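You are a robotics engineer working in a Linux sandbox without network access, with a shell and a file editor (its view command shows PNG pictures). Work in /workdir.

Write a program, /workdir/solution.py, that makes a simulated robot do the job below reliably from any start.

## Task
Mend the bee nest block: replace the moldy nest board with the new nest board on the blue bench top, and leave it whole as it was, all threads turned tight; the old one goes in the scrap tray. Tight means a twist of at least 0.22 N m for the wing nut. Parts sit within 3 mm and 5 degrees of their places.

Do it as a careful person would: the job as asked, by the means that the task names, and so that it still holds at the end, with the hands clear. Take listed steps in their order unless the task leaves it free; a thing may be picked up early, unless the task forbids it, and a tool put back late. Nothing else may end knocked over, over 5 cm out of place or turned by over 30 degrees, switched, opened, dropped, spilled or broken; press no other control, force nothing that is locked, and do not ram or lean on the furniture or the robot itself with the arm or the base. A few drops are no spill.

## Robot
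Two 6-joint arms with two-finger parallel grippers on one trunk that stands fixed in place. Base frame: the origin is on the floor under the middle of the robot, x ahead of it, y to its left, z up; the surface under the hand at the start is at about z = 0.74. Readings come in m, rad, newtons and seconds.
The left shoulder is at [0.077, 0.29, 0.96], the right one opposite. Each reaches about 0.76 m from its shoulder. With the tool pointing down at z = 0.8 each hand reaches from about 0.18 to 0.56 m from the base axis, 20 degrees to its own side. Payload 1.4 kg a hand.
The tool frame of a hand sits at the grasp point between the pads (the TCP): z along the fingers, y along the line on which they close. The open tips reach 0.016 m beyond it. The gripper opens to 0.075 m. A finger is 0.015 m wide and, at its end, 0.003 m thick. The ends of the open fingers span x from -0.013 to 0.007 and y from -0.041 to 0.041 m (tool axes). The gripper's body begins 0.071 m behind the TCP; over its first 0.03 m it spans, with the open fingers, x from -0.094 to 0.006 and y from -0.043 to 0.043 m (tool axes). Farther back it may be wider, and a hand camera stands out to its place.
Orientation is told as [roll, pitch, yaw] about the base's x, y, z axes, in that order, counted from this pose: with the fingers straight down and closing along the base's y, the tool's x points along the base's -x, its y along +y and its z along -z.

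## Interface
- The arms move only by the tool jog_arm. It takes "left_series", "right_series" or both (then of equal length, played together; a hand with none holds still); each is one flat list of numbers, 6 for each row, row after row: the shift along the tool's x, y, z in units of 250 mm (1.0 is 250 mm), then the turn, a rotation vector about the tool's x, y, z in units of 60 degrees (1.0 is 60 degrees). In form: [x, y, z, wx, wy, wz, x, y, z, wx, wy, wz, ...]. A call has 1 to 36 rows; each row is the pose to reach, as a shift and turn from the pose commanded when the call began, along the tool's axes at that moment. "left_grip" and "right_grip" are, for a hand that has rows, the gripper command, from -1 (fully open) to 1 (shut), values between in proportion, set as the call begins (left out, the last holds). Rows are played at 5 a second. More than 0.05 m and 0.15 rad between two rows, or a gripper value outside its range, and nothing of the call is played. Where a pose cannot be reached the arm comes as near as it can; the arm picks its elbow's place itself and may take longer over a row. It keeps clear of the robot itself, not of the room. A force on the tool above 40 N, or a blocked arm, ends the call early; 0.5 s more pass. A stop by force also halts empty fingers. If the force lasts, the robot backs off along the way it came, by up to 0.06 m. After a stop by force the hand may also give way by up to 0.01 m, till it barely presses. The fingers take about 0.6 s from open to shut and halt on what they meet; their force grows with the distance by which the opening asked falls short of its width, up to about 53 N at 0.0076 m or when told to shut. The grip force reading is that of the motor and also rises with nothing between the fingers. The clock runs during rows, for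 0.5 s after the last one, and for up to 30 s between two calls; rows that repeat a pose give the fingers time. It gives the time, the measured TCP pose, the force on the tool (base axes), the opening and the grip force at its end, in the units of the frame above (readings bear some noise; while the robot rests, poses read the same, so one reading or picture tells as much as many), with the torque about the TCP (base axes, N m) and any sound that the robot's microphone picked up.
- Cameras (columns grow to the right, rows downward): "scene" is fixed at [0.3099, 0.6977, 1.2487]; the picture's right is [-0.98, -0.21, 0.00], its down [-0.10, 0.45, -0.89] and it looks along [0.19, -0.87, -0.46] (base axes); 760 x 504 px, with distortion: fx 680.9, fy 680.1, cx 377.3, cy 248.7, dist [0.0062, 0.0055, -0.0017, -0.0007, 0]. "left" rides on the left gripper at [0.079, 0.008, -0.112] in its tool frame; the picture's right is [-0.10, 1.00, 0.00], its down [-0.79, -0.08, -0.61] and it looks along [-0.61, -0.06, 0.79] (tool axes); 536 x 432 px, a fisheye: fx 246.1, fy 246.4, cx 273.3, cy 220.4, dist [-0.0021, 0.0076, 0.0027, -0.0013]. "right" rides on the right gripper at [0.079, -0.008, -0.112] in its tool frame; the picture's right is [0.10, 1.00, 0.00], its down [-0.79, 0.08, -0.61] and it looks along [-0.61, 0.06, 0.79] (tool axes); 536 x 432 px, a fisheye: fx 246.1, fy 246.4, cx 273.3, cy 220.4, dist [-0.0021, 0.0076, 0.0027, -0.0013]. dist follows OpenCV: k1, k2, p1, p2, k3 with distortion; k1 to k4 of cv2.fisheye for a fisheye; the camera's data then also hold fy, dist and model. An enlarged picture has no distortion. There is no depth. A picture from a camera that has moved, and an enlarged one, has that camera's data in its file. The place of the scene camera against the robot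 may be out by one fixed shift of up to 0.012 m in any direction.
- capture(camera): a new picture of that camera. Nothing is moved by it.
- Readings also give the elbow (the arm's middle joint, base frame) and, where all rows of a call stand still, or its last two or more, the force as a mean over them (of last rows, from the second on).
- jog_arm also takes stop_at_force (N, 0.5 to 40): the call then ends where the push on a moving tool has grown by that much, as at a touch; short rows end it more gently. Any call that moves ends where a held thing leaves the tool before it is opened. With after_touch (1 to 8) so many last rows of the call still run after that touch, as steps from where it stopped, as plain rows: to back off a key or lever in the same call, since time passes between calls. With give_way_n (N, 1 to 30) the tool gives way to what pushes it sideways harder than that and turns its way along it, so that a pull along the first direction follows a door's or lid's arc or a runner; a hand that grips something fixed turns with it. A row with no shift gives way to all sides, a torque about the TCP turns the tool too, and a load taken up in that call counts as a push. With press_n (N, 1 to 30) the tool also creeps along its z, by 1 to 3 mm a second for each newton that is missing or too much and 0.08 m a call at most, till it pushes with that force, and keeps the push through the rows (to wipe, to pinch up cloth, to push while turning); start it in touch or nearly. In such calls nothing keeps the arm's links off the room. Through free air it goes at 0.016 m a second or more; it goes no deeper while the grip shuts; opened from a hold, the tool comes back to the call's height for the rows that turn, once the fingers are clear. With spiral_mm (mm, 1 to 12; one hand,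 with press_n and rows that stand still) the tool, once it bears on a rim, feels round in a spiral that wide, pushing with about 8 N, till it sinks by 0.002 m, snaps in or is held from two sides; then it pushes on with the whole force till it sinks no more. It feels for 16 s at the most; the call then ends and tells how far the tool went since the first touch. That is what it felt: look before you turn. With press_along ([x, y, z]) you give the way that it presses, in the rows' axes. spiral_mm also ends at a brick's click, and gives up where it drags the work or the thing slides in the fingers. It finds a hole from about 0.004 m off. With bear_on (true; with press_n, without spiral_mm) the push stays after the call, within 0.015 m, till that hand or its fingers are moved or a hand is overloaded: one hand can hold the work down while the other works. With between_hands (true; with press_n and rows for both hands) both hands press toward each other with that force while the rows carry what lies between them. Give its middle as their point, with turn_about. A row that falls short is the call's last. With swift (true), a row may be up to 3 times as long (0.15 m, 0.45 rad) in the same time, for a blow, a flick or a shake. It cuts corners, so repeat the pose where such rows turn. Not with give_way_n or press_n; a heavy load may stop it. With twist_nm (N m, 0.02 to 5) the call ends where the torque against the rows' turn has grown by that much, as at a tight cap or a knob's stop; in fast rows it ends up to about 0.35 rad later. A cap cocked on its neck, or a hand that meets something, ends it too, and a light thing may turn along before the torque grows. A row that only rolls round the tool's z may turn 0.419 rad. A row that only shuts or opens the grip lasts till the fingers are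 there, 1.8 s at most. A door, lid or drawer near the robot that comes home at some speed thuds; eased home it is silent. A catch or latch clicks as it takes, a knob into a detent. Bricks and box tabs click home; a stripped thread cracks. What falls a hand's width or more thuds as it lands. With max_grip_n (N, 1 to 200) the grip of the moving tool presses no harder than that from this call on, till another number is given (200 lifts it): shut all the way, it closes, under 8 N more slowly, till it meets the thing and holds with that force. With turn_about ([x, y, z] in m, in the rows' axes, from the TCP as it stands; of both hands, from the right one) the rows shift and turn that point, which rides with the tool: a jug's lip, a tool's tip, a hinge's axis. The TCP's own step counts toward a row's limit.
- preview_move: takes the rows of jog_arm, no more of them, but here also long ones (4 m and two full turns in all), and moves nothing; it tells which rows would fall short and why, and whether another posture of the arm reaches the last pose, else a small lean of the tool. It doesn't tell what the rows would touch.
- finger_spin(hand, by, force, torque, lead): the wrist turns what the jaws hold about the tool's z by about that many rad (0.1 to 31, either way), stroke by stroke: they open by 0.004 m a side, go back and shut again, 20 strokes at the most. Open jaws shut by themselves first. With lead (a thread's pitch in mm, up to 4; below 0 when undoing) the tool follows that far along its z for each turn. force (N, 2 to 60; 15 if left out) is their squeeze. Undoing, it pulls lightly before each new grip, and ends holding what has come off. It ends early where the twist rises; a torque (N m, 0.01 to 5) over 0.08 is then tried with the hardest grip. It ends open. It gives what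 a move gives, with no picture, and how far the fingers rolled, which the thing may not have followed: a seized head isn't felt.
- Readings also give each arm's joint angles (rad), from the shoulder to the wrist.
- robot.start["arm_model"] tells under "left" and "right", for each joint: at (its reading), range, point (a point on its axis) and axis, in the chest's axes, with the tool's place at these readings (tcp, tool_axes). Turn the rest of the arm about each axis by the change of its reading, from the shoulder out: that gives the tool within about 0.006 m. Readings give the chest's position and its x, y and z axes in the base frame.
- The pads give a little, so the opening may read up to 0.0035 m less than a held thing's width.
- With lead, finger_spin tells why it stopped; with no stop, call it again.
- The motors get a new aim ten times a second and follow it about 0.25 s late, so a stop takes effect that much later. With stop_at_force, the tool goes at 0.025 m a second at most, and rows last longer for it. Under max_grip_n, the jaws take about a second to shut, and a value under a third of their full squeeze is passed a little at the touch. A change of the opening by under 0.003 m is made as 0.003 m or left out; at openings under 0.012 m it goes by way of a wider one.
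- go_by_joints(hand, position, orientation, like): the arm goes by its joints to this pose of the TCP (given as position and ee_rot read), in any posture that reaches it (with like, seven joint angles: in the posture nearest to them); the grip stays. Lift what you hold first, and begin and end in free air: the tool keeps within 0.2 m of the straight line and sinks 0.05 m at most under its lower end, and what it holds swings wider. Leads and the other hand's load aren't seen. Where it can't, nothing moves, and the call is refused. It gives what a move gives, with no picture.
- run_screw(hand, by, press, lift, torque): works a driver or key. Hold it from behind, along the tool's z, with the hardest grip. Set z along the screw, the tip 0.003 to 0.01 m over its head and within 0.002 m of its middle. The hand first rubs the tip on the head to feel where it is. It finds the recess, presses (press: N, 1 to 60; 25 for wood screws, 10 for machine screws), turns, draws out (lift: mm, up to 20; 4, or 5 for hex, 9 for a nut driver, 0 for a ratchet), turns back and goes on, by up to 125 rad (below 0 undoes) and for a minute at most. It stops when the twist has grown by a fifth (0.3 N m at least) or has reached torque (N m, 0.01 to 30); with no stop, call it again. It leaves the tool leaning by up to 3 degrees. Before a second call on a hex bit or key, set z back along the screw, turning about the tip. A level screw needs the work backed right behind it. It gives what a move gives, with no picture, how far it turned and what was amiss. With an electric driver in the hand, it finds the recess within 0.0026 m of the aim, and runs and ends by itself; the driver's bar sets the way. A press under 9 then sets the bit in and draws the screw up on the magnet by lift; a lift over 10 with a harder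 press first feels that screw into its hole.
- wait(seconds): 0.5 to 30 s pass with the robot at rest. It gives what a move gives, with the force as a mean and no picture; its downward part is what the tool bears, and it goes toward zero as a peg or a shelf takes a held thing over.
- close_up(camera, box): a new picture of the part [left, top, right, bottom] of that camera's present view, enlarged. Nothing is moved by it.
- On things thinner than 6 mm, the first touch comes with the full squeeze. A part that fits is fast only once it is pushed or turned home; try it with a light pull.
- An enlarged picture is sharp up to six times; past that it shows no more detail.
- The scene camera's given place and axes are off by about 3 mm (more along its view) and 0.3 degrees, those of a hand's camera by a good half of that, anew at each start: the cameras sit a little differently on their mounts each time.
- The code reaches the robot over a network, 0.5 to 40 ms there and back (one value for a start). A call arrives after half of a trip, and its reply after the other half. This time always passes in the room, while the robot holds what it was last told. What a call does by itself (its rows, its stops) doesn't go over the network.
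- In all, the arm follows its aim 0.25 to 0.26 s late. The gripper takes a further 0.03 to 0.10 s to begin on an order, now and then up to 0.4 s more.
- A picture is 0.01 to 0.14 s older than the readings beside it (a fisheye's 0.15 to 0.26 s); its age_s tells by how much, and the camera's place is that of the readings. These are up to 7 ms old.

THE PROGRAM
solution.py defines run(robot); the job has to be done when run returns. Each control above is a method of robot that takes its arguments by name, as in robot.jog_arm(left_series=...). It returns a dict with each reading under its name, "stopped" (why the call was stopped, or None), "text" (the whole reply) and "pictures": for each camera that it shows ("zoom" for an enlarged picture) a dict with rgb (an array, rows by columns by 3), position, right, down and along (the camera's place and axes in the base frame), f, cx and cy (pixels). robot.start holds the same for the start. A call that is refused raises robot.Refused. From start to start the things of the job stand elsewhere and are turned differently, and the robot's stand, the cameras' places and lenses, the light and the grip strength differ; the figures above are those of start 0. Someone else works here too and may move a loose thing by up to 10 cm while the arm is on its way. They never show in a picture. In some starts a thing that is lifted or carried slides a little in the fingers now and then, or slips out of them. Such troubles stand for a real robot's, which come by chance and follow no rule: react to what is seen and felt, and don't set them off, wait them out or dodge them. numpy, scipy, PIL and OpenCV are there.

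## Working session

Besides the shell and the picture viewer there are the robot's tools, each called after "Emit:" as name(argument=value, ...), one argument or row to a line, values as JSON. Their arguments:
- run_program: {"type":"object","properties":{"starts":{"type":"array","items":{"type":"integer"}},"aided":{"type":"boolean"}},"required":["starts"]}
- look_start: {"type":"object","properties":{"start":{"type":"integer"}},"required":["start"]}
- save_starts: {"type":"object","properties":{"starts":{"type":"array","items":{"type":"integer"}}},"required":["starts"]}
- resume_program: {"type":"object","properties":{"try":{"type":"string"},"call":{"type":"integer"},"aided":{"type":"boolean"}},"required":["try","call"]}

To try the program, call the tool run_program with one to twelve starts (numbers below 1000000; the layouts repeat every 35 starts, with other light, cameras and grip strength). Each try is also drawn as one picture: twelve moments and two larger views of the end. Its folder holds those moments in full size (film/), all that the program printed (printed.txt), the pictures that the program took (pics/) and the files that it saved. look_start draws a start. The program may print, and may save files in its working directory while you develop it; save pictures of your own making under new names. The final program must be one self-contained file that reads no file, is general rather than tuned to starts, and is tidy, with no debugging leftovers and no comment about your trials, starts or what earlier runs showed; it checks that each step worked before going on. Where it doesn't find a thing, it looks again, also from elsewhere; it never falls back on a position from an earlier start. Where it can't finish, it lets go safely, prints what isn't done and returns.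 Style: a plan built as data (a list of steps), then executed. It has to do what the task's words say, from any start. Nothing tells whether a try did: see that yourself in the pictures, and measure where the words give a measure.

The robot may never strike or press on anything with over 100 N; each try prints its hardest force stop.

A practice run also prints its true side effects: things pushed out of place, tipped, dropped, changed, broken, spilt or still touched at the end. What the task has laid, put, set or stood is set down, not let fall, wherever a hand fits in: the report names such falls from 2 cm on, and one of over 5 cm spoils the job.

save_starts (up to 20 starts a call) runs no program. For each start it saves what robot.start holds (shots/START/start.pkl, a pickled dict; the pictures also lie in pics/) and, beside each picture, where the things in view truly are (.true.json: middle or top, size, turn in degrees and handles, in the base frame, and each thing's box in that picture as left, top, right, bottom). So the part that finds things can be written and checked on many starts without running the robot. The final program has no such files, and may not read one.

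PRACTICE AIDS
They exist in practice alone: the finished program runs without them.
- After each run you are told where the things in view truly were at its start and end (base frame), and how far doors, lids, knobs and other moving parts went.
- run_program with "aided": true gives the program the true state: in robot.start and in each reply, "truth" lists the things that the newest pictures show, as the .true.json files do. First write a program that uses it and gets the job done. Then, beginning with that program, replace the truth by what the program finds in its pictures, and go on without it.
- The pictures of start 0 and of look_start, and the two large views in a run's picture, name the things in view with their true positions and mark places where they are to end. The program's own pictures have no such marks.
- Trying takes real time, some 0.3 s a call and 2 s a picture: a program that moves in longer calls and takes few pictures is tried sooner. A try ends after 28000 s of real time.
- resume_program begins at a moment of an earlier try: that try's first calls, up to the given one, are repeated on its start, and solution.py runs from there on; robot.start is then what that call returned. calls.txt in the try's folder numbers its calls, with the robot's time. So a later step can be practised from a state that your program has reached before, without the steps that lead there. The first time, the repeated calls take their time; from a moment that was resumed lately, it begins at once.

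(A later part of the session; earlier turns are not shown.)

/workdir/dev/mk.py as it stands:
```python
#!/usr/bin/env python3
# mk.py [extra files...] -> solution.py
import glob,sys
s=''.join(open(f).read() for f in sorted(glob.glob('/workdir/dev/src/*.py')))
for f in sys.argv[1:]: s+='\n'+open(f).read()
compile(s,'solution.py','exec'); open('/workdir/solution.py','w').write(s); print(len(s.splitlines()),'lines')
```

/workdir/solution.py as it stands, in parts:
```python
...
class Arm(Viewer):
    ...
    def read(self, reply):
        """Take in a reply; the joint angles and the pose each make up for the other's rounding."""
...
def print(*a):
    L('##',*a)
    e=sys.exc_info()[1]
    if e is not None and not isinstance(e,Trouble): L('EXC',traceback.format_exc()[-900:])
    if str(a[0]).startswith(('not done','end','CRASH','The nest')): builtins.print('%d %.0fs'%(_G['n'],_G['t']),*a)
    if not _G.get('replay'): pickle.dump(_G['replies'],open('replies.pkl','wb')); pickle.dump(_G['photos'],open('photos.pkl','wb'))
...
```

Emit:
run_program(
  starts=[22,16,30,9],
  aided=true,
)

```text
start 22: the program ran to its end; ended at 942 s after 628 calls; force stops 0; side effects: nest foot was pushed out of place; picture: runs/041_start22/film.png
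truly, at the start (base frame, m): nest board middle [0.455, -0.065, 0.769], turned -30.0 degrees; nest board middle [0.455, -0.065, 0.784], turned -30.0 degrees; nest board middle [0.525, 0.107, 0.747], turned 106.0 degrees; nest board middle [0.455, -0.065, 0.814], turned -30.0 degrees; nest board middle [0.455, -0.065, 0.829], turned -30.0 degrees; roof board middle [0.455, -0.065, 0.845], turned -30.0 degrees; wing nut middle [0.426, -0.115, 0.862], turned -30.0 degrees; wing nut middle [0.484, -0.015, 0.862], turned -30.0 degrees; moldy nest board middle [0.455, -0.065, 0.799], turned -30.0 degrees; scrap tray top [0.419, -0.304, 0.744], turned -110.0 degrees; scrap tray middle [0.419, -0.304, 0.751], turned -110.0 degrees; nest block foot middle [0.455, -0.065, 0.804], turned -30.0 degrees; escape cone middle [0.32, -0.5, 0.766], turned -90.0 degrees
truly, at the end (base frame, m): nest board middle [0.398, -0.082, 0.769], turned -30.0 degrees; nest board middle [0.398, -0.082, 0.784], turned -31.0 degrees; nest board middle [0.398, -0.082, 0.799], turned -30.0 degrees; nest board middle [0.398, -0.082, 0.814], turned -30.0 degrees; nest board middle [0.398, -0.081, 0.829], turned -30.0 degrees; roof board middle [0.398, -0.082, 0.845], turned -30.0 degrees; wing nut middle [0.514, -0.206, 0.749], turned -101.0 degrees; wing nut middle [0.317, 0.013, 0.749], turned 60.0 degrees; moldy nest board middle [0.418, -0.306, 0.751], turned -110.0 degrees; scrap tray top [0.419, -0.304, 0.744], turned -110.0 degrees; escape cone middle [0.32, -0.5, 0.766], turned -90.0 degrees; escape cone middle [0.32, -0.57, 0.766], turned -90.0 degrees; mini hive roof middle [0.37, 0.55, 0.755], turned -90.0 degrees; scrap tray middle [0.419, -0.304, 0.751], turned -110.0 degrees;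 mini frame middle [0.55, 0.477, 0.795], turned -90.0 degrees; frame feeder middle [0.55, 0.432, 0.795], turned -90.0 degrees
drag the new nest board (528.7 112.6 740.0 | 16.7 t0.0) to (508.7 192.6 740.0 | 16.7 t0.0) got (515.9 172.0 740.0 | 16.6 t0.0) ease 0.97 TRUE d[-1.9 -6.  -0.5] yaw -1 tilt 0
628 942s end real 1211 s

start 16: the program ran to its end; ended at 907 s after 623 calls; force stops 0; side effects: none; picture: runs/041_start16/film.png
truly, at the start (base frame, m): nest board middle [0.505, 0.135, 0.769], turned -30.0 degrees; nest board middle [0.505, 0.135, 0.784], turned -30.0 degrees; nest board middle [0.605, 0.367, 0.747], turned -86.0 degrees; nest board middle [0.505, 0.135, 0.814], turned -30.0 degrees; nest board middle [0.505, 0.135, 0.829], turned -30.0 degrees; roof board middle [0.505, 0.135, 0.845], turned -30.0 degrees; wing nut middle [0.476, 0.085, 0.862], turned -30.0 degrees; wing nut middle [0.534, 0.185, 0.862], turned -30.0 degrees; moldy nest board middle [0.505, 0.135, 0.799], turned -30.0 degrees; scrap tray top [0.469, -0.144, 0.744], turned -68.0 degrees; nest block foot middle [0.505, 0.135, 0.804], turned -30.0 degrees; scrap tray middle [0.469, -0.144, 0.751], turned -68.0 degrees; escape cone middle [0.37, -0.3, 0.766], turned -90.0 degrees; escape cone middle [0.37, -0.37, 0.766], turned -90.0 degrees
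truly, at the end (base frame, m): nest board middle [0.47, 0.129, 0.769], turned -26.0 degrees; nest board middle [0.47, 0.129, 0.784], turned -26.0 degrees; nest board middle [0.47, 0.129, 0.799], turned -26.0 degrees; nest board middle [0.47, 0.129, 0.814], turned -26.0 degrees; nest board middle [0.469, 0.129, 0.829], turned -26.0 degrees; roof board middle [0.469, 0.129, 0.845], turned -26.0 degrees; wing nut middle [0.397, -0.025, 0.749], turned -60.0 degrees; wing nut middle [0.397, 0.253, 0.749], turned 40.0 degrees; moldy nest board middle [0.466, -0.146, 0.751], turned -68.0 degrees; scrap tray top [0.469, -0.144, 0.744], turned -68.0 degrees; escape cone middle [0.37, -0.37, 0.766], turned -90.0 degrees; escape cone middle [0.37, -0.3, 0.766], turned -90.0 degrees; long batten middle [0.347, -0.685, 0.749], turned -90.0 degrees; long batten middle [0.4, -0.685, 0.749], turned -90.0 degrees; short batten middle [0.557, -0.38, 0.749], turned 0.0 degrees; short batten middle [0.557, -0.327, 0.749], turned 0.0 degrees
drag the new nest board (589.2 373.3 740.0 | 4.8 t0.0) to (509.2 433.3 740.0 | 4.8 t0.0) got (527.8 424.3 740.0 | 4.5 t0.0) ease 0.97 TRUE d[17.2 -6.3 -0.5] yaw -0 tilt 0
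drag the roof (398.1 339.6 740.0 | 0.2 t0.0) to (398.1 299.6 740.0 | 0.2 t0.0) got (402.1 318.6 740.0 | -0.7 t0.0) ease 0.62 TRUE d[17.9 -6.6  0. ] yaw -0 tilt 0
623 907s end real 1160 s

start 30: the program ran to its end; ended at 853 s after 581 calls; force stops 0; side effects: none; picture: runs/041_start30/film.png
truly, at the start (base frame, m): nest board middle [0.405, -0.065, 0.769], turned -30.0 degrees; nest board middle [0.405, -0.065, 0.784], turned -30.0 degrees; nest board middle [0.559, 0.11, 0.747], turned -12.0 degrees; nest board middle [0.405, -0.065, 0.814], turned -30.0 degrees; nest board middle [0.405, -0.065, 0.829], turned -30.0 degrees; roof board middle [0.405, -0.065, 0.845], turned -30.0 degrees; wing nut middle [0.376, -0.115, 0.862], turned -30.0 degrees; wing nut middle [0.434, -0.015, 0.862], turned -30.0 degrees; moldy nest board middle [0.405, -0.065, 0.799], turned -30.0 degrees; scrap tray top [0.434, -0.299, 0.744], turned -58.0 degrees; nest block foot middle [0.405, -0.065, 0.804], turned -30.0 degrees; scrap tray middle [0.434, -0.299, 0.751], turned -58.0 degrees; escape cone middle [0.27, -0.5, 0.766], turned -90.0 degrees
truly, at the end (base frame, m): nest board middle [0.402, -0.068, 0.769], turned -31.0 degrees; nest board middle [0.402, -0.068, 0.784], turned -31.0 degrees; nest board middle [0.402, -0.068, 0.799], turned -31.0 degrees; nest board middle [0.402, -0.068, 0.814], turned -31.0 degrees; nest board middle [0.402, -0.068, 0.829], turned -30.0 degrees; roof board middle [0.402, -0.068, 0.845], turned -30.0 degrees; wing nut middle [0.297, -0.198, 0.749], turned -60.0 degrees; wing nut middle [0.339, 0.058, 0.749], turned 60.0 degrees; moldy nest board middle [0.433, -0.299, 0.751], turned -58.0 degrees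; scrap tray top [0.434, -0.299, 0.744], turned -58.0 degrees; escape cone middle [0.27, -0.5, 0.766], turned -90.0 degrees; escape cone middle [0.27, -0.57, 0.766], turned -90.0 degrees; mini hive roof middle [0.32, 0.55, 0.755], turned -90.0 degrees; mini frame middle [0.5, 0.477, 0.795], turned -90.0 degrees; frame feeder middle [0.5, 0.432, 0.795], turned -90.0 degrees; scrap tray middle [0.434, -0.299, 0.751], turned -58.0 degrees
drag the new nest board (559.2 109.5 740.0 | 78.5 t0.0) to (559.2 89.5 740.0 | 78.5 t0.0) got (556.2 104.9 740.0 | 78.5 t0.0) ease 0.57 TRUE d[ 3.8  4.1 -0.5] yaw -0 tilt 0
581 853s end real 1111 s

start 9: the program ran to its end; ended at 808 s after 581 calls; force stops 0; side effects: none; picture: runs/041_start9/film.png
truly, at the start (base frame, m): nest board middle [0.455, 0.085, 0.769], turned -30.0 degrees; nest board middle [0.455, 0.085, 0.784], turned -30.0 degrees; nest board middle [0.486, 0.276, 0.747], turned 116.0 degrees; nest board middle [0.455, 0.085, 0.814], turned -30.0 degrees; nest board middle [0.455, 0.085, 0.829], turned -30.0 degrees; roof board middle [0.455, 0.085, 0.845], turned -30.0 degrees; wing nut middle [0.426, 0.035, 0.862], turned -30.0 degrees; wing nut middle [0.484, 0.135, 0.862], turned -30.0 degrees; moldy nest board middle [0.455, 0.085, 0.799], turned -30.0 degrees; scrap tray top [0.422, -0.178, 0.744], turned -86.0 degrees; nest block foot middle [0.455, 0.085, 0.804], turned -30.0 degrees; scrap tray middle [0.422, -0.178, 0.751], turned -86.0 degrees; escape cone middle [0.32, -0.35, 0.766], turned -90.0 degrees; escape cone middle [0.32, -0.42, 0.766], turned -90.0 degrees
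truly, at the end (base frame, m): nest board middle [0.453, 0.086, 0.769], turned -29.0 degrees; nest board middle [0.453, 0.086, 0.784], turned -29.0 degrees; nest board middle [0.486, 0.276, 0.747], turned 116.0 degrees; nest board middle [0.453, 0.086, 0.814], turned -29.0 degrees; nest board middle [0.421, 0.103, 0.791], turned -29.0 degrees; roof board middle [0.342, 0.301, 0.748], turned -50.0 degrees; wing nut middle [0.325, 0.101, 0.749], turned 40.0 degrees; wing nut middle [0.364, 0.201, 0.749], turned -140.0 degrees; moldy nest board middle [0.453, 0.086, 0.799], turned -29.0 degrees; scrap tray top [0.422, -0.178, 0.744], turned -86.0 degrees; escape cone middle [0.32, -0.42, 0.766], turned -90.0 degrees; escape cone middle [0.32, -0.35, 0.766], turned -90.0 degrees; short batten middle [0.507, -0.43, 0.749], turned 0.0 degrees; short batten middle [0.507, -0.377, 0.749], turned 0.0 degrees; long batten middle [0.297, -0.735, 0.749], turned -90.0 degrees; scrap tray middle [0.422, -0.178, 0.751], turned -86.0 degrees
577 799s not done: lay nest board 5 aside; lay nest board 4 aside; put the moldy board in the scrap tray; push out; put the new nest board on the block; put nest board 4 on the block; put nest board 5 on the block; push out; put the roof on the block
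581 808s end real 1138 s
```

```bash
cd /workdir/dev; grep -n "##\|SLIP\|SOUND\|STOP" ../runs/041_start9/log.txt | head -24 | cut -c1-170; n=$(grep -n "SLIP nest board 5" ../runs/041_start9/log.txt | head -1 | cut -d: -f1); sed -n "$((n-4)),$((n+40))p" ../runs/041_start9/log.txt | cut -c1-190
```

```text
25:  20   20.9 ## done: find the things on the bench
37:  29   32.2 ## done: tell which board is moldy
41:  31   35.3 ## done: note where the block stands
43:  31   35.3 ## done: bring the block within easy reach
177: 128  218.1 ## done: take off wing nut 1
307: 221  398.4 ## done: take off wing nut 2
336: 243  430.6 ## done: lay the roof aside
354: 256  449.1 SLIP nest board 5 at 131
356: 257  450.5 ## trying to lay nest board 5 aside: slip
511: 394  527.6 ## trying to lay nest board 5 aside: the fingers did not get round nest board 5
524: 404  542.6 ## trying to lay nest board 5 aside: the fingers did not get round nest board 5
538: 415  559.1 ## trying to lay nest board 5 aside: the fingers did not get round nest board 5
550: 424  572.5 ## trying to lay nest board 5 aside: the fingers did not get round nest board 5
568: 439  595.1 ## trying to lay nest board 5 aside: the fingers did not get round nest board 5
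580: 448  608.7 ## trying to lay nest board 5 aside: the fingers did not get round nest board 5
598: 463  631.2 ## trying to lay nest board 5 aside: the fingers did not get round nest board 5
616: 478  653.6 ## trying to lay nest board 5 aside: the fingers did not get round nest board 5
634: 493  676.0 ## trying to lay nest board 5 aside: the fingers did not get round nest board 5
652: 508  698.6 ## trying to lay nest board 5 aside: the fingers did not get round nest board 5
670: 523  721.2 ## trying to lay nest board 5 aside: the fingers did not get round nest board 5
688: 538  740.7 ## trying to lay nest board 5 aside: the fingers did not get round nest board 5
700: 547  754.1 ## trying to lay nest board 5 aside: the fingers did not get round nest board 5
718: 562  776.6 ## trying to lay nest board 5 aside: the fingers did not get round nest board 5
736: 577  799.0 ## trying to lay nest board 5 aside: the fingers did not get round nest board 5
 253  444.6     line l go [ 0.3 -0.1 13. ] err [-0.4  0.2 -1.6  0.3  0.7 -0.1]
 254  446.1     line l go [ 0.4 -0.2 13. ] err [-0.2  0.1 -2.7  1.3  2.5 -0. ]
 255  447.6     line l go [ 0.2 -0.1 13. ] err [-0.4  0.2 -4.2  2.   3.6 -0.1]
 256  449.1     line l go [ 0.4 -0.2 13. ] err [-1.1  0.5 -3.4  3.8  6.9 -0.1]
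 256  449.1 SLIP nest board 5 at 131
 257  450.5     grip 70 -> 70.4 F 0.1 moved [-0.4  0.2 -0.4  0.7  1.2 -0. ]
 257  450.5 ## trying to lay nest board 5 aside: slip
 258  451.4  lose nest board 5 (447.1 86.0 870.9 | 61.3 t0.5) -> (447.1 86.0 870.9 | 61.3 t0.5) block
 259  452.7     grip 75 -> 75.1 F 0.1 moved [ 0. -0.  0. -0. -0.  0.]
 260  454.6     line l go [ 0.   0.  29.2] err [-0.7  0.4 -1.3 -1.  -1.8 -0. ]
 262  455.5    fit nest board 5 l q 0.39 d [-1.2  1.  -8.4 31.6  4.2 -2.7] sd [ 0.2  0.2  0.4 11.5  4.3  1. ] FAILED
 263  455.5    fit nest board 5 l q 0.44 d [ -1.2   1.  -17.5  26.8   3.1  -2.1] sd [ 0.2  0.2  0.4 12.3  4.8  1. ] FAILED
 264  455.5    fit nest board 5 l q 0.22 d [ -1.6  -1.3  -9.2 -54.7   6.9  -1.8] sd [ 0.2  0.2  0.3 19.   6.   1.5] FAILED
 265  455.5    fit nest board 5 l q 0.07 d [ 1.4 -2.7  3.1  9.8 21.6  0.3] sd [ 0.3  0.3  0.4 24.2  6.1  1.8] FAILED
 266  455.5    fit nest board 5 l q 0.08 d [  0.4  -2.9  -4.5   7.3 -36.   -6.1] sd [ 0.3  0.3  0.4 24.8  6.1  1.8] FAILED
 267  455.5    fit nest board 5 l q 0.08 d [  0.4  -0.4  -3.1   5.7 -15.5  -4.5] sd [ 0.3  0.3  0.4 22.   7.   1.8] FAILED
 267  455.5  on rods? nest board 5 False (447.1 86.0 870.9 | 61.3 t0.5) TRUE d[  4.8   0.  -61.4] yaw -0 tilt 5
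 269  455.5    fit the block l q 0.56 d [ -2.1   7.9   2.7 -44.2  -1.2 170.4] sd [ 0.1  0.3  1.5 11.   3.   1.8] 
 270  455.5    fit the block l q 0.43 d [  19.1  -25.8   38.5  -94.3  -56.7 -157. ] sd [ 0.1  0.6  2.9 15.5  4.6  2.2] FAILED
 271  455.5    fit the block l q 0.06 d [  0.2   3.7 -18.4  37.2   3.9 196. ] sd [0.4 0.2 0.5 7.7 5.8 1.8] FAILED
 272  455.5    fit the block l q 0.45 d [ -1.4 -11.2   9.8  -0.3  -5.   20.4] sd [ 0.1  0.4  2.  13.2  3.8  1.8] FAILED
 272  455.5    learn (441.8 88.6 740.0 | 61.1 t0.0) TRUE d[10.2 -2.6 -0.5] yaw -0 tilt 0 
 272  455.5  spot? the block left True (441.8 88.6 740.0 | 61.1 t0.0) TRUE d[10.2 -2.6 -0.5] yaw -0 tilt 0
 273  455.5    fit nest board 5 l q 0.38 d [-0.9 -7.  -9.5 34.4  3.5  1.7] sd [ 0.2  0.2  0.4 12.   4.4  1. ] FAILED
 274  455.5    fit nest board 5 l q 0.33 d [ -0.5  -6.3 -16.2  71.8 -21.    6.3] sd [0.1 0.2 0.4 9.  6.8 1.7] FAILED
 275  455.5    fit nest board 5 l q 0.20 d [-4.   2.2  5.3 -4.  -6.6  3.6] sd [ 0.2  0.3  0.5 18.7  7.1  1.6] FAILED
 276  455.5    fit nest board 5 l q 0.12 d [ -3.1   2.6  -2.8  22.4 -11.7   3.3] sd [ 0.3  0.3  0.5 19.3  7.4  1.8] FAILED
 277  455.5    fit nest board 5 l q 0.16 d [ 0.8  2.4  1.8  6.7 41.  -7.3] sd [ 0.3  0.2  0.4 13.6  4.3  1.7] FAILED
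 278  455.5    fit nest board 5 l q 0.15 d [-0.5  2.7 -6.3 10.7 35.  -4.9] sd [ 0.3  0.2  0.4 15.5  4.3  1.5] FAILED
 278  455.5  on rods? nest board 5 False (440.3 89.5 870.9 | 61.1 t0.5) TRUE d[ 11.7  -3.5 -61.4] yaw -0 tilt 5
 279  455.5    fit nest board 5 l q 0.57 d [ -0.8  -9.5 -11.3 -13.3  14.4   0.8] sd [ 0.3  0.3  0.5 22.6  6.1  1.2] 
 280  455.5    fit nest board 5 l q 0.72 d [   3.2   -9.3  -20.5  -13.1 -178.8    2.3] sd [ 0.2  0.4  0.7 25.7  9.6  1.8] 
 281  455.5    fit nest board 5 l q 0.17 d [ -3.3  -6.3  -6.2 -24.3 -26.6  14.2] sd [ 0.6  1.4  3.9 52.  18.5  6. ] FAILED
 282  455.5    fit nest board 5 l q 0.29 d [  -6.5  -15.7    7.7 -210.7   38.7   54. ] sd [ 0.6  1.2  1.3 25.2  9.3  8.3] FAILED
 283  455.5    fit nest board 5 l q 0.56 d [ 17.9   6.9 -10.   18.6   7.2 195.8] sd [ 0.2  0.3  0.5 22.7  6.4  1.4] 
 284  455.5    fit nest board 5 l q 0.59 d [  -1.5   -5.   -18.5 -397.8  -36.3   35.8] sd [ 0.2  0.2  0.6 13.7 10.1  2.3] 
 285  455.5    fit nest board 5 l q 0.14 d [   1.4    0.8   -8.8 -134.1   -0.    22.7] sd [ 1.2  0.6  1.1 22.5  7.1  2.4] FAILED
 286  455.5    fit nest board 5 l q 0.17 d [ -5.3   5.7 -11.6   1.3  29.   42. ] sd [0.9 0.5 0.6 7.5 4.4 3.4] FAILED
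 286  455.5  spot? nest board 5 left False  
 287  466.1   travel l (295.9 170.0 1002.9 | -179.7 t162.8) err [-0.6  0.   1.5 -1.4 -3.5  4.7]
 289  466.1    fit the block l q 0.29 d [ 3.5 -6.  17.4 90.7 11.3 -5.2] sd [0.2 0.6 0.9 5.8 4.2 4. ] FAILED
 290  466.1    fit the block l q 0.32 d [ 13.9  -7.6   2.3  14.1  60.  142.8] sd [0.1 1.1 1.1 4.  3.2 2.9] FAILED
 291  466.1    fit the block l q 0.08 d [-11.5  -8.8  -0.4  50.2 -12.1  70.9] sd [0.9 0.4 1.  5.7 2.7 3.1] FAILED
 292  466.1    fit the block l q 0.24 d [  9.4 -12.4  -5.3  18.8  22.7   8.5] sd [0.2 0.7 1.  7.7 7.2 5.2] FAILED
 293  466.1    fit the block l q 0.39 d [ 12.8   1.3  13.1 168.   71.5  53.9] sd [0.1 0.6 0.7 3.7 2.7 2.3] FAILED
```

View /workdir/runs/041_start9/film.png

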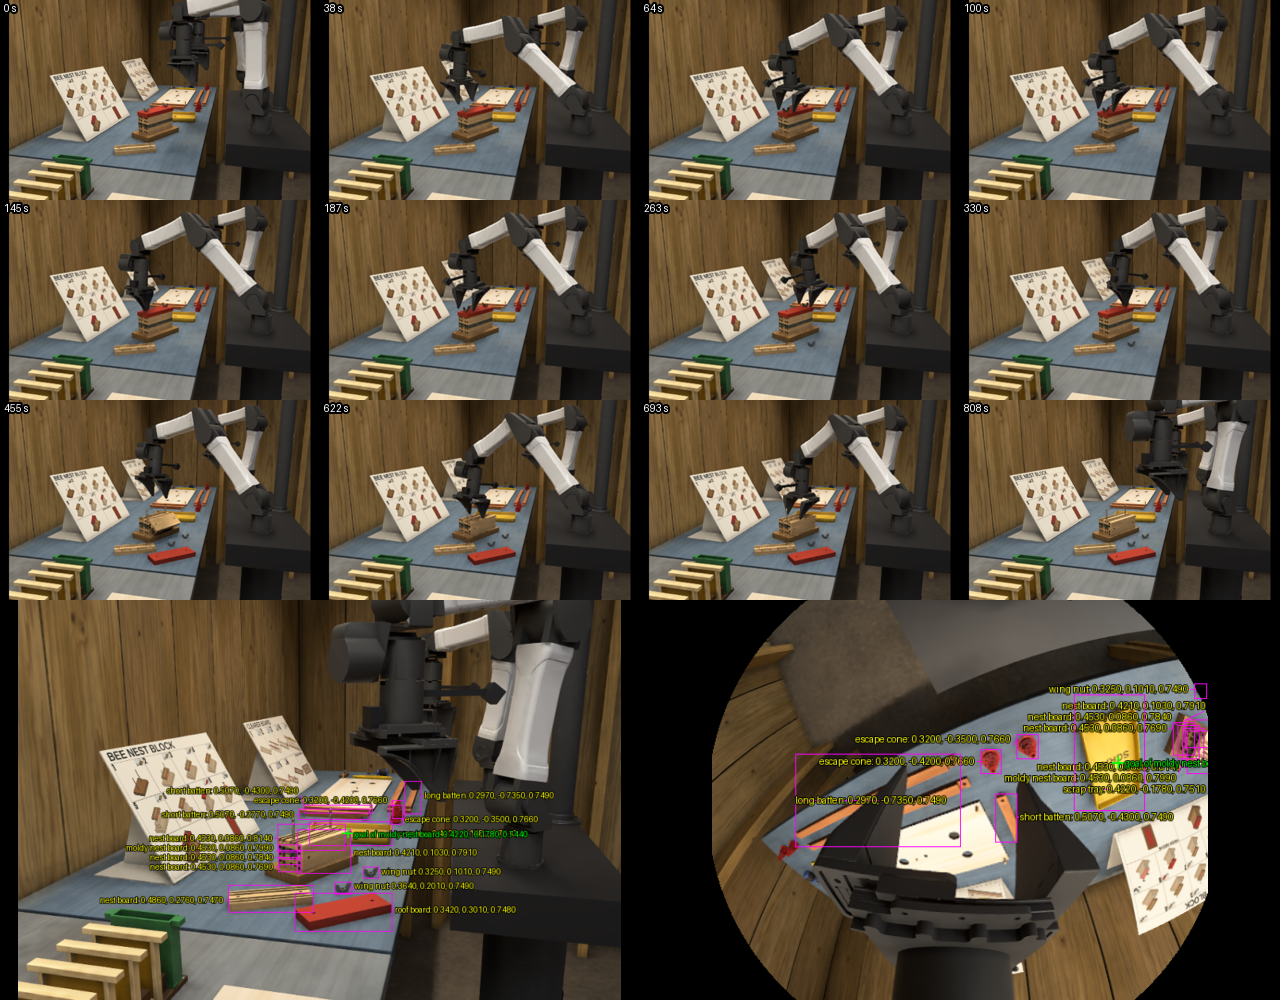

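```bash
cd /workdir/runs && for d in */; do if [ -f $d/log.txt ] && ! grep -q "SLIP\|DROP" $d/log.txt; then r=$(grep -h " lose " $d/log.txt | head -3 | cut -c1-150); if [ -n "$r" ]; then echo "== $d"; echo "$r"; fi; fi; done; ls -d */ | cut -c1-3 | uniq -c | tr '\n' ' '; echo; grep -l "not in the fingers\|left the\|slipped" */printed.txt
```

```text
== 017_start30/
 449  708.1  lose the roof (301.0 -18.1 881.2 | 59.8 t0.4) -> (301.0 -18.1 740.0 | 59.8 t0.0) 
== 017_start7/
 373  626.8  lose nest board 4 (277.5 23.0 807.0 | 60.0 t0.1) -> (277.5 23.0 771.0 | 60.0 t0.0) 
== 032_start197/
 471  789.5  lose the roof (616.2 -375.5 877.0 | 3.4 t0.7) -> (616.2 -375.5 740.0 | 3.4 t0.0) 
      1 002       1 004       1 005       1 006       1 007       1 008       1 009       4 010       2 011       3 012       3 013       1 014       4 015      12 016      12 017       6 018       6 019       6 020       6 021       6 022      12 023      12 024      12 025      12 026       8 027      12 028       6 029       8 030      12 031       2 032       6 033       6 034      12 035       9 036       6 037       3 038       3 039       6 040       4 041 
015_start1/printed.txt
015_start5/printed.txt
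017_start11/printed.txt
017_start14/printed.txt
017_start30/printed.txt
017_start7/printed.txt
019_start0/printed.txt
019_start1/printed.txt
019_start11/printed.txt
019_start14/printed.txt
019_start4/printed.txt
019_start7/printed.txt
020_start0/printed.txt
020_start1/printed.txt
020_start11/printed.txt
020_start14/printed.txt
020_start4/printed.txt
020_start7/printed.txt
021_start36/printed.txt
021_start38/printed.txt
021_start42/printed.txt
021_start46/printed.txt
021_start52/printed.txt
021_start54/printed.txt
022_start38/printed.txt
022_start42/printed.txt
022_start46/printed.txt
022_start52/printed.txt
022_start54/printed.txt
022_start58/printed.txt
025_start123/printed.txt
026_start132/printed.txt
026_start133/printed.txt
028_start142/printed.txt
028_start146/printed.txt
029_start150/printed.txt
031_start192/printed.txt
031_start197/printed.txt
032_start197/printed.txt
033_start22/printed.txt
035_start200/printed.txt
035_start202/printed.txt
035_start207/printed.txt
```

```bash
cd /workdir/runs && for d in 023_* 024_* 025_* 026_* 028_* 031_* 035_*; do r=$(grep -h "^trying" $d/printed.txt | cut -c1-140| uniq -c | head -5); if [ -n "$r" ]; then echo "== $d"; echo "$r"; fi; done; grep -h "not in the fingers" 015_*/printed.txt 017_*/printed.txt | cut -c1-150
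```

```text
== 024_start107
      1 trying to screw wing nut 2 on: wing nut 2 is not where it was
== 024_start115
      1 trying to screw wing nut 1 on: the fingers missed wing nut 1
== 024_start116
      1 trying to put the new nest board on the block: the new nest board is not where it was
== 025_start122
      1 trying to screw wing nut 2 on: wing nut 2 is not where it was
== 025_start123
      1 trying to put the new nest board on the block: the left arm stopped short: stopped in row 7 (left hand): the held thing left the tool; the c
      1 trying to put nest board 4 on the block: the left arm stopped short: stopped in row 6 (left hand): the held thing left the tool; the command
      1 trying to screw wing nut 2 on: wing nut 2 is not where it was
== 025_start127
      1 trying to tighten wing nut 1: the fingers missed wing nut 1
== 025_start128
      1 trying to tighten wing nut 2: the left arm stopped short: stopped in row 2 (left hand): the force on the tool passed its limit at 40 N (the 
== 026_start131
      1 trying to check that wing nut 1 is still tight: the fingers missed wing nut 1
== 026_start132
      1 trying to put the moldy board in the scrap tray: the right arm stopped short: stopped in row 11 (right hand): the held thing left the tool; 
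      1 trying to put the moldy board in the scrap tray: the moldy board is not where it was
== 026_start133
      1 trying to put the new nest board on the block: the left arm stopped short: stopped in row 11 (left hand): the held thing left the tool; the 
== 026_start135
      1 trying to put the new nest board on the block: the fingers did not get round the new nest board
== 026_start137
      1 trying to screw wing nut 2 on: wing nut 2 is not where it was
== 026_start138
      1 trying to screw wing nut 2 on: wing nut 2 is not where it was
      1 trying to screw wing nut 2 on: the fingers did not get round wing nut 2
     10 trying to screw wing nut 2 on: no hand can get at wing nut 2
== 028_start142
      1 trying to lay nest board 5 aside: the left arm stopped short: stopped in row 5 (left hand): the held thing left the tool; the commanded pose
== 028_start146
      1 trying to put the moldy board in the scrap tray: the right arm stopped short: stopped in row 5 (right hand): the held thing left the tool; t
== 028_start148
      1 trying to put the new nest board on the block: the new nest board is not where it was
== 031_start187
     12 trying to put the new nest board on the block: the block is not where it was
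== 031_start189
      1 trying to put the new nest board on the block: the new nest board is not where it was
== 031_start190
      1 trying to put the new nest board on the block: the block is not where it was
== 031_start192
      1 trying to take off wing nut 2: the left arm stopped short: stopped in row 29 (left hand): the held thing left the tool; the commanded pose i
== 031_start197
      1 trying to lay the roof aside: the right arm stopped short: stopped in row 6 (right hand): the held thing left the tool; the commanded pose i
      1 trying to screw wing nut 2 on: the right arm stopped short: stopped in row 10 (right hand): the held thing left the tool; the commanded pose
      2 trying to screw wing nut 2 on: cannot find wing nut 2
      9 trying to screw wing nut 2 on: no hand can get at wing nut 2
== 035_start200
      1 trying to take off wing nut 1: wing nut 1 is not in the fingers
      1 trying to screw wing nut 1 on: wing nut 1 is not where it was
== 035_start202
      1 trying to lay nest board 5 aside: the right arm stopped short: stopped in row 5 (right hand): the held thing left the tool; the commanded po
      1 trying to lay nest board 5 aside: nest board 5 is not where it was
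      1 trying to lay nest board 4 aside: nest board 4 is not where it was
     15 trying to lay nest board 4 aside: there is no free spot within reach for nest board 4
== 035_start204
      1 trying to screw wing nut 2 on: wing nut 2 is not where it was
== 035_start205
      1 trying to put the new nest board on the block: the new nest board is not where it was
     15 trying to put the new nest board on the block: there is no free spot within reach for the new nest board
== 035_start207
      1 trying to put nest board 5 on the block: the left arm stopped short: stopped in row 8 (left hand): the held thing left the tool; the command
      1 trying to screw wing nut 2 on: wing nut 2 is not where it was
```

```bash
cd /workdir/dev && python3 mk.py && awk 'length>120' src/*.py; cp -r src src_bak10; cp ../solution.py solution_v10.py; python3 -m pyflakes ../solution.py 2>&1 | head; cat > chk.py <<'EOF'
import sys,re,glob
for d in sorted(glob.glob('/workdir/runs/%s_*'%sys.argv[1])):
    t=open(d+'/printed.txt').read().splitlines()
    tr=[l[:150] for l in t if not l.startswith('done')]
    print(d.split('/')[-1],'|',' // '.join(tr[:6]),'...' if len(tr)>6 else '')
EOF
```

```text
2186 lines
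python3.13: No module named pyflakes
```

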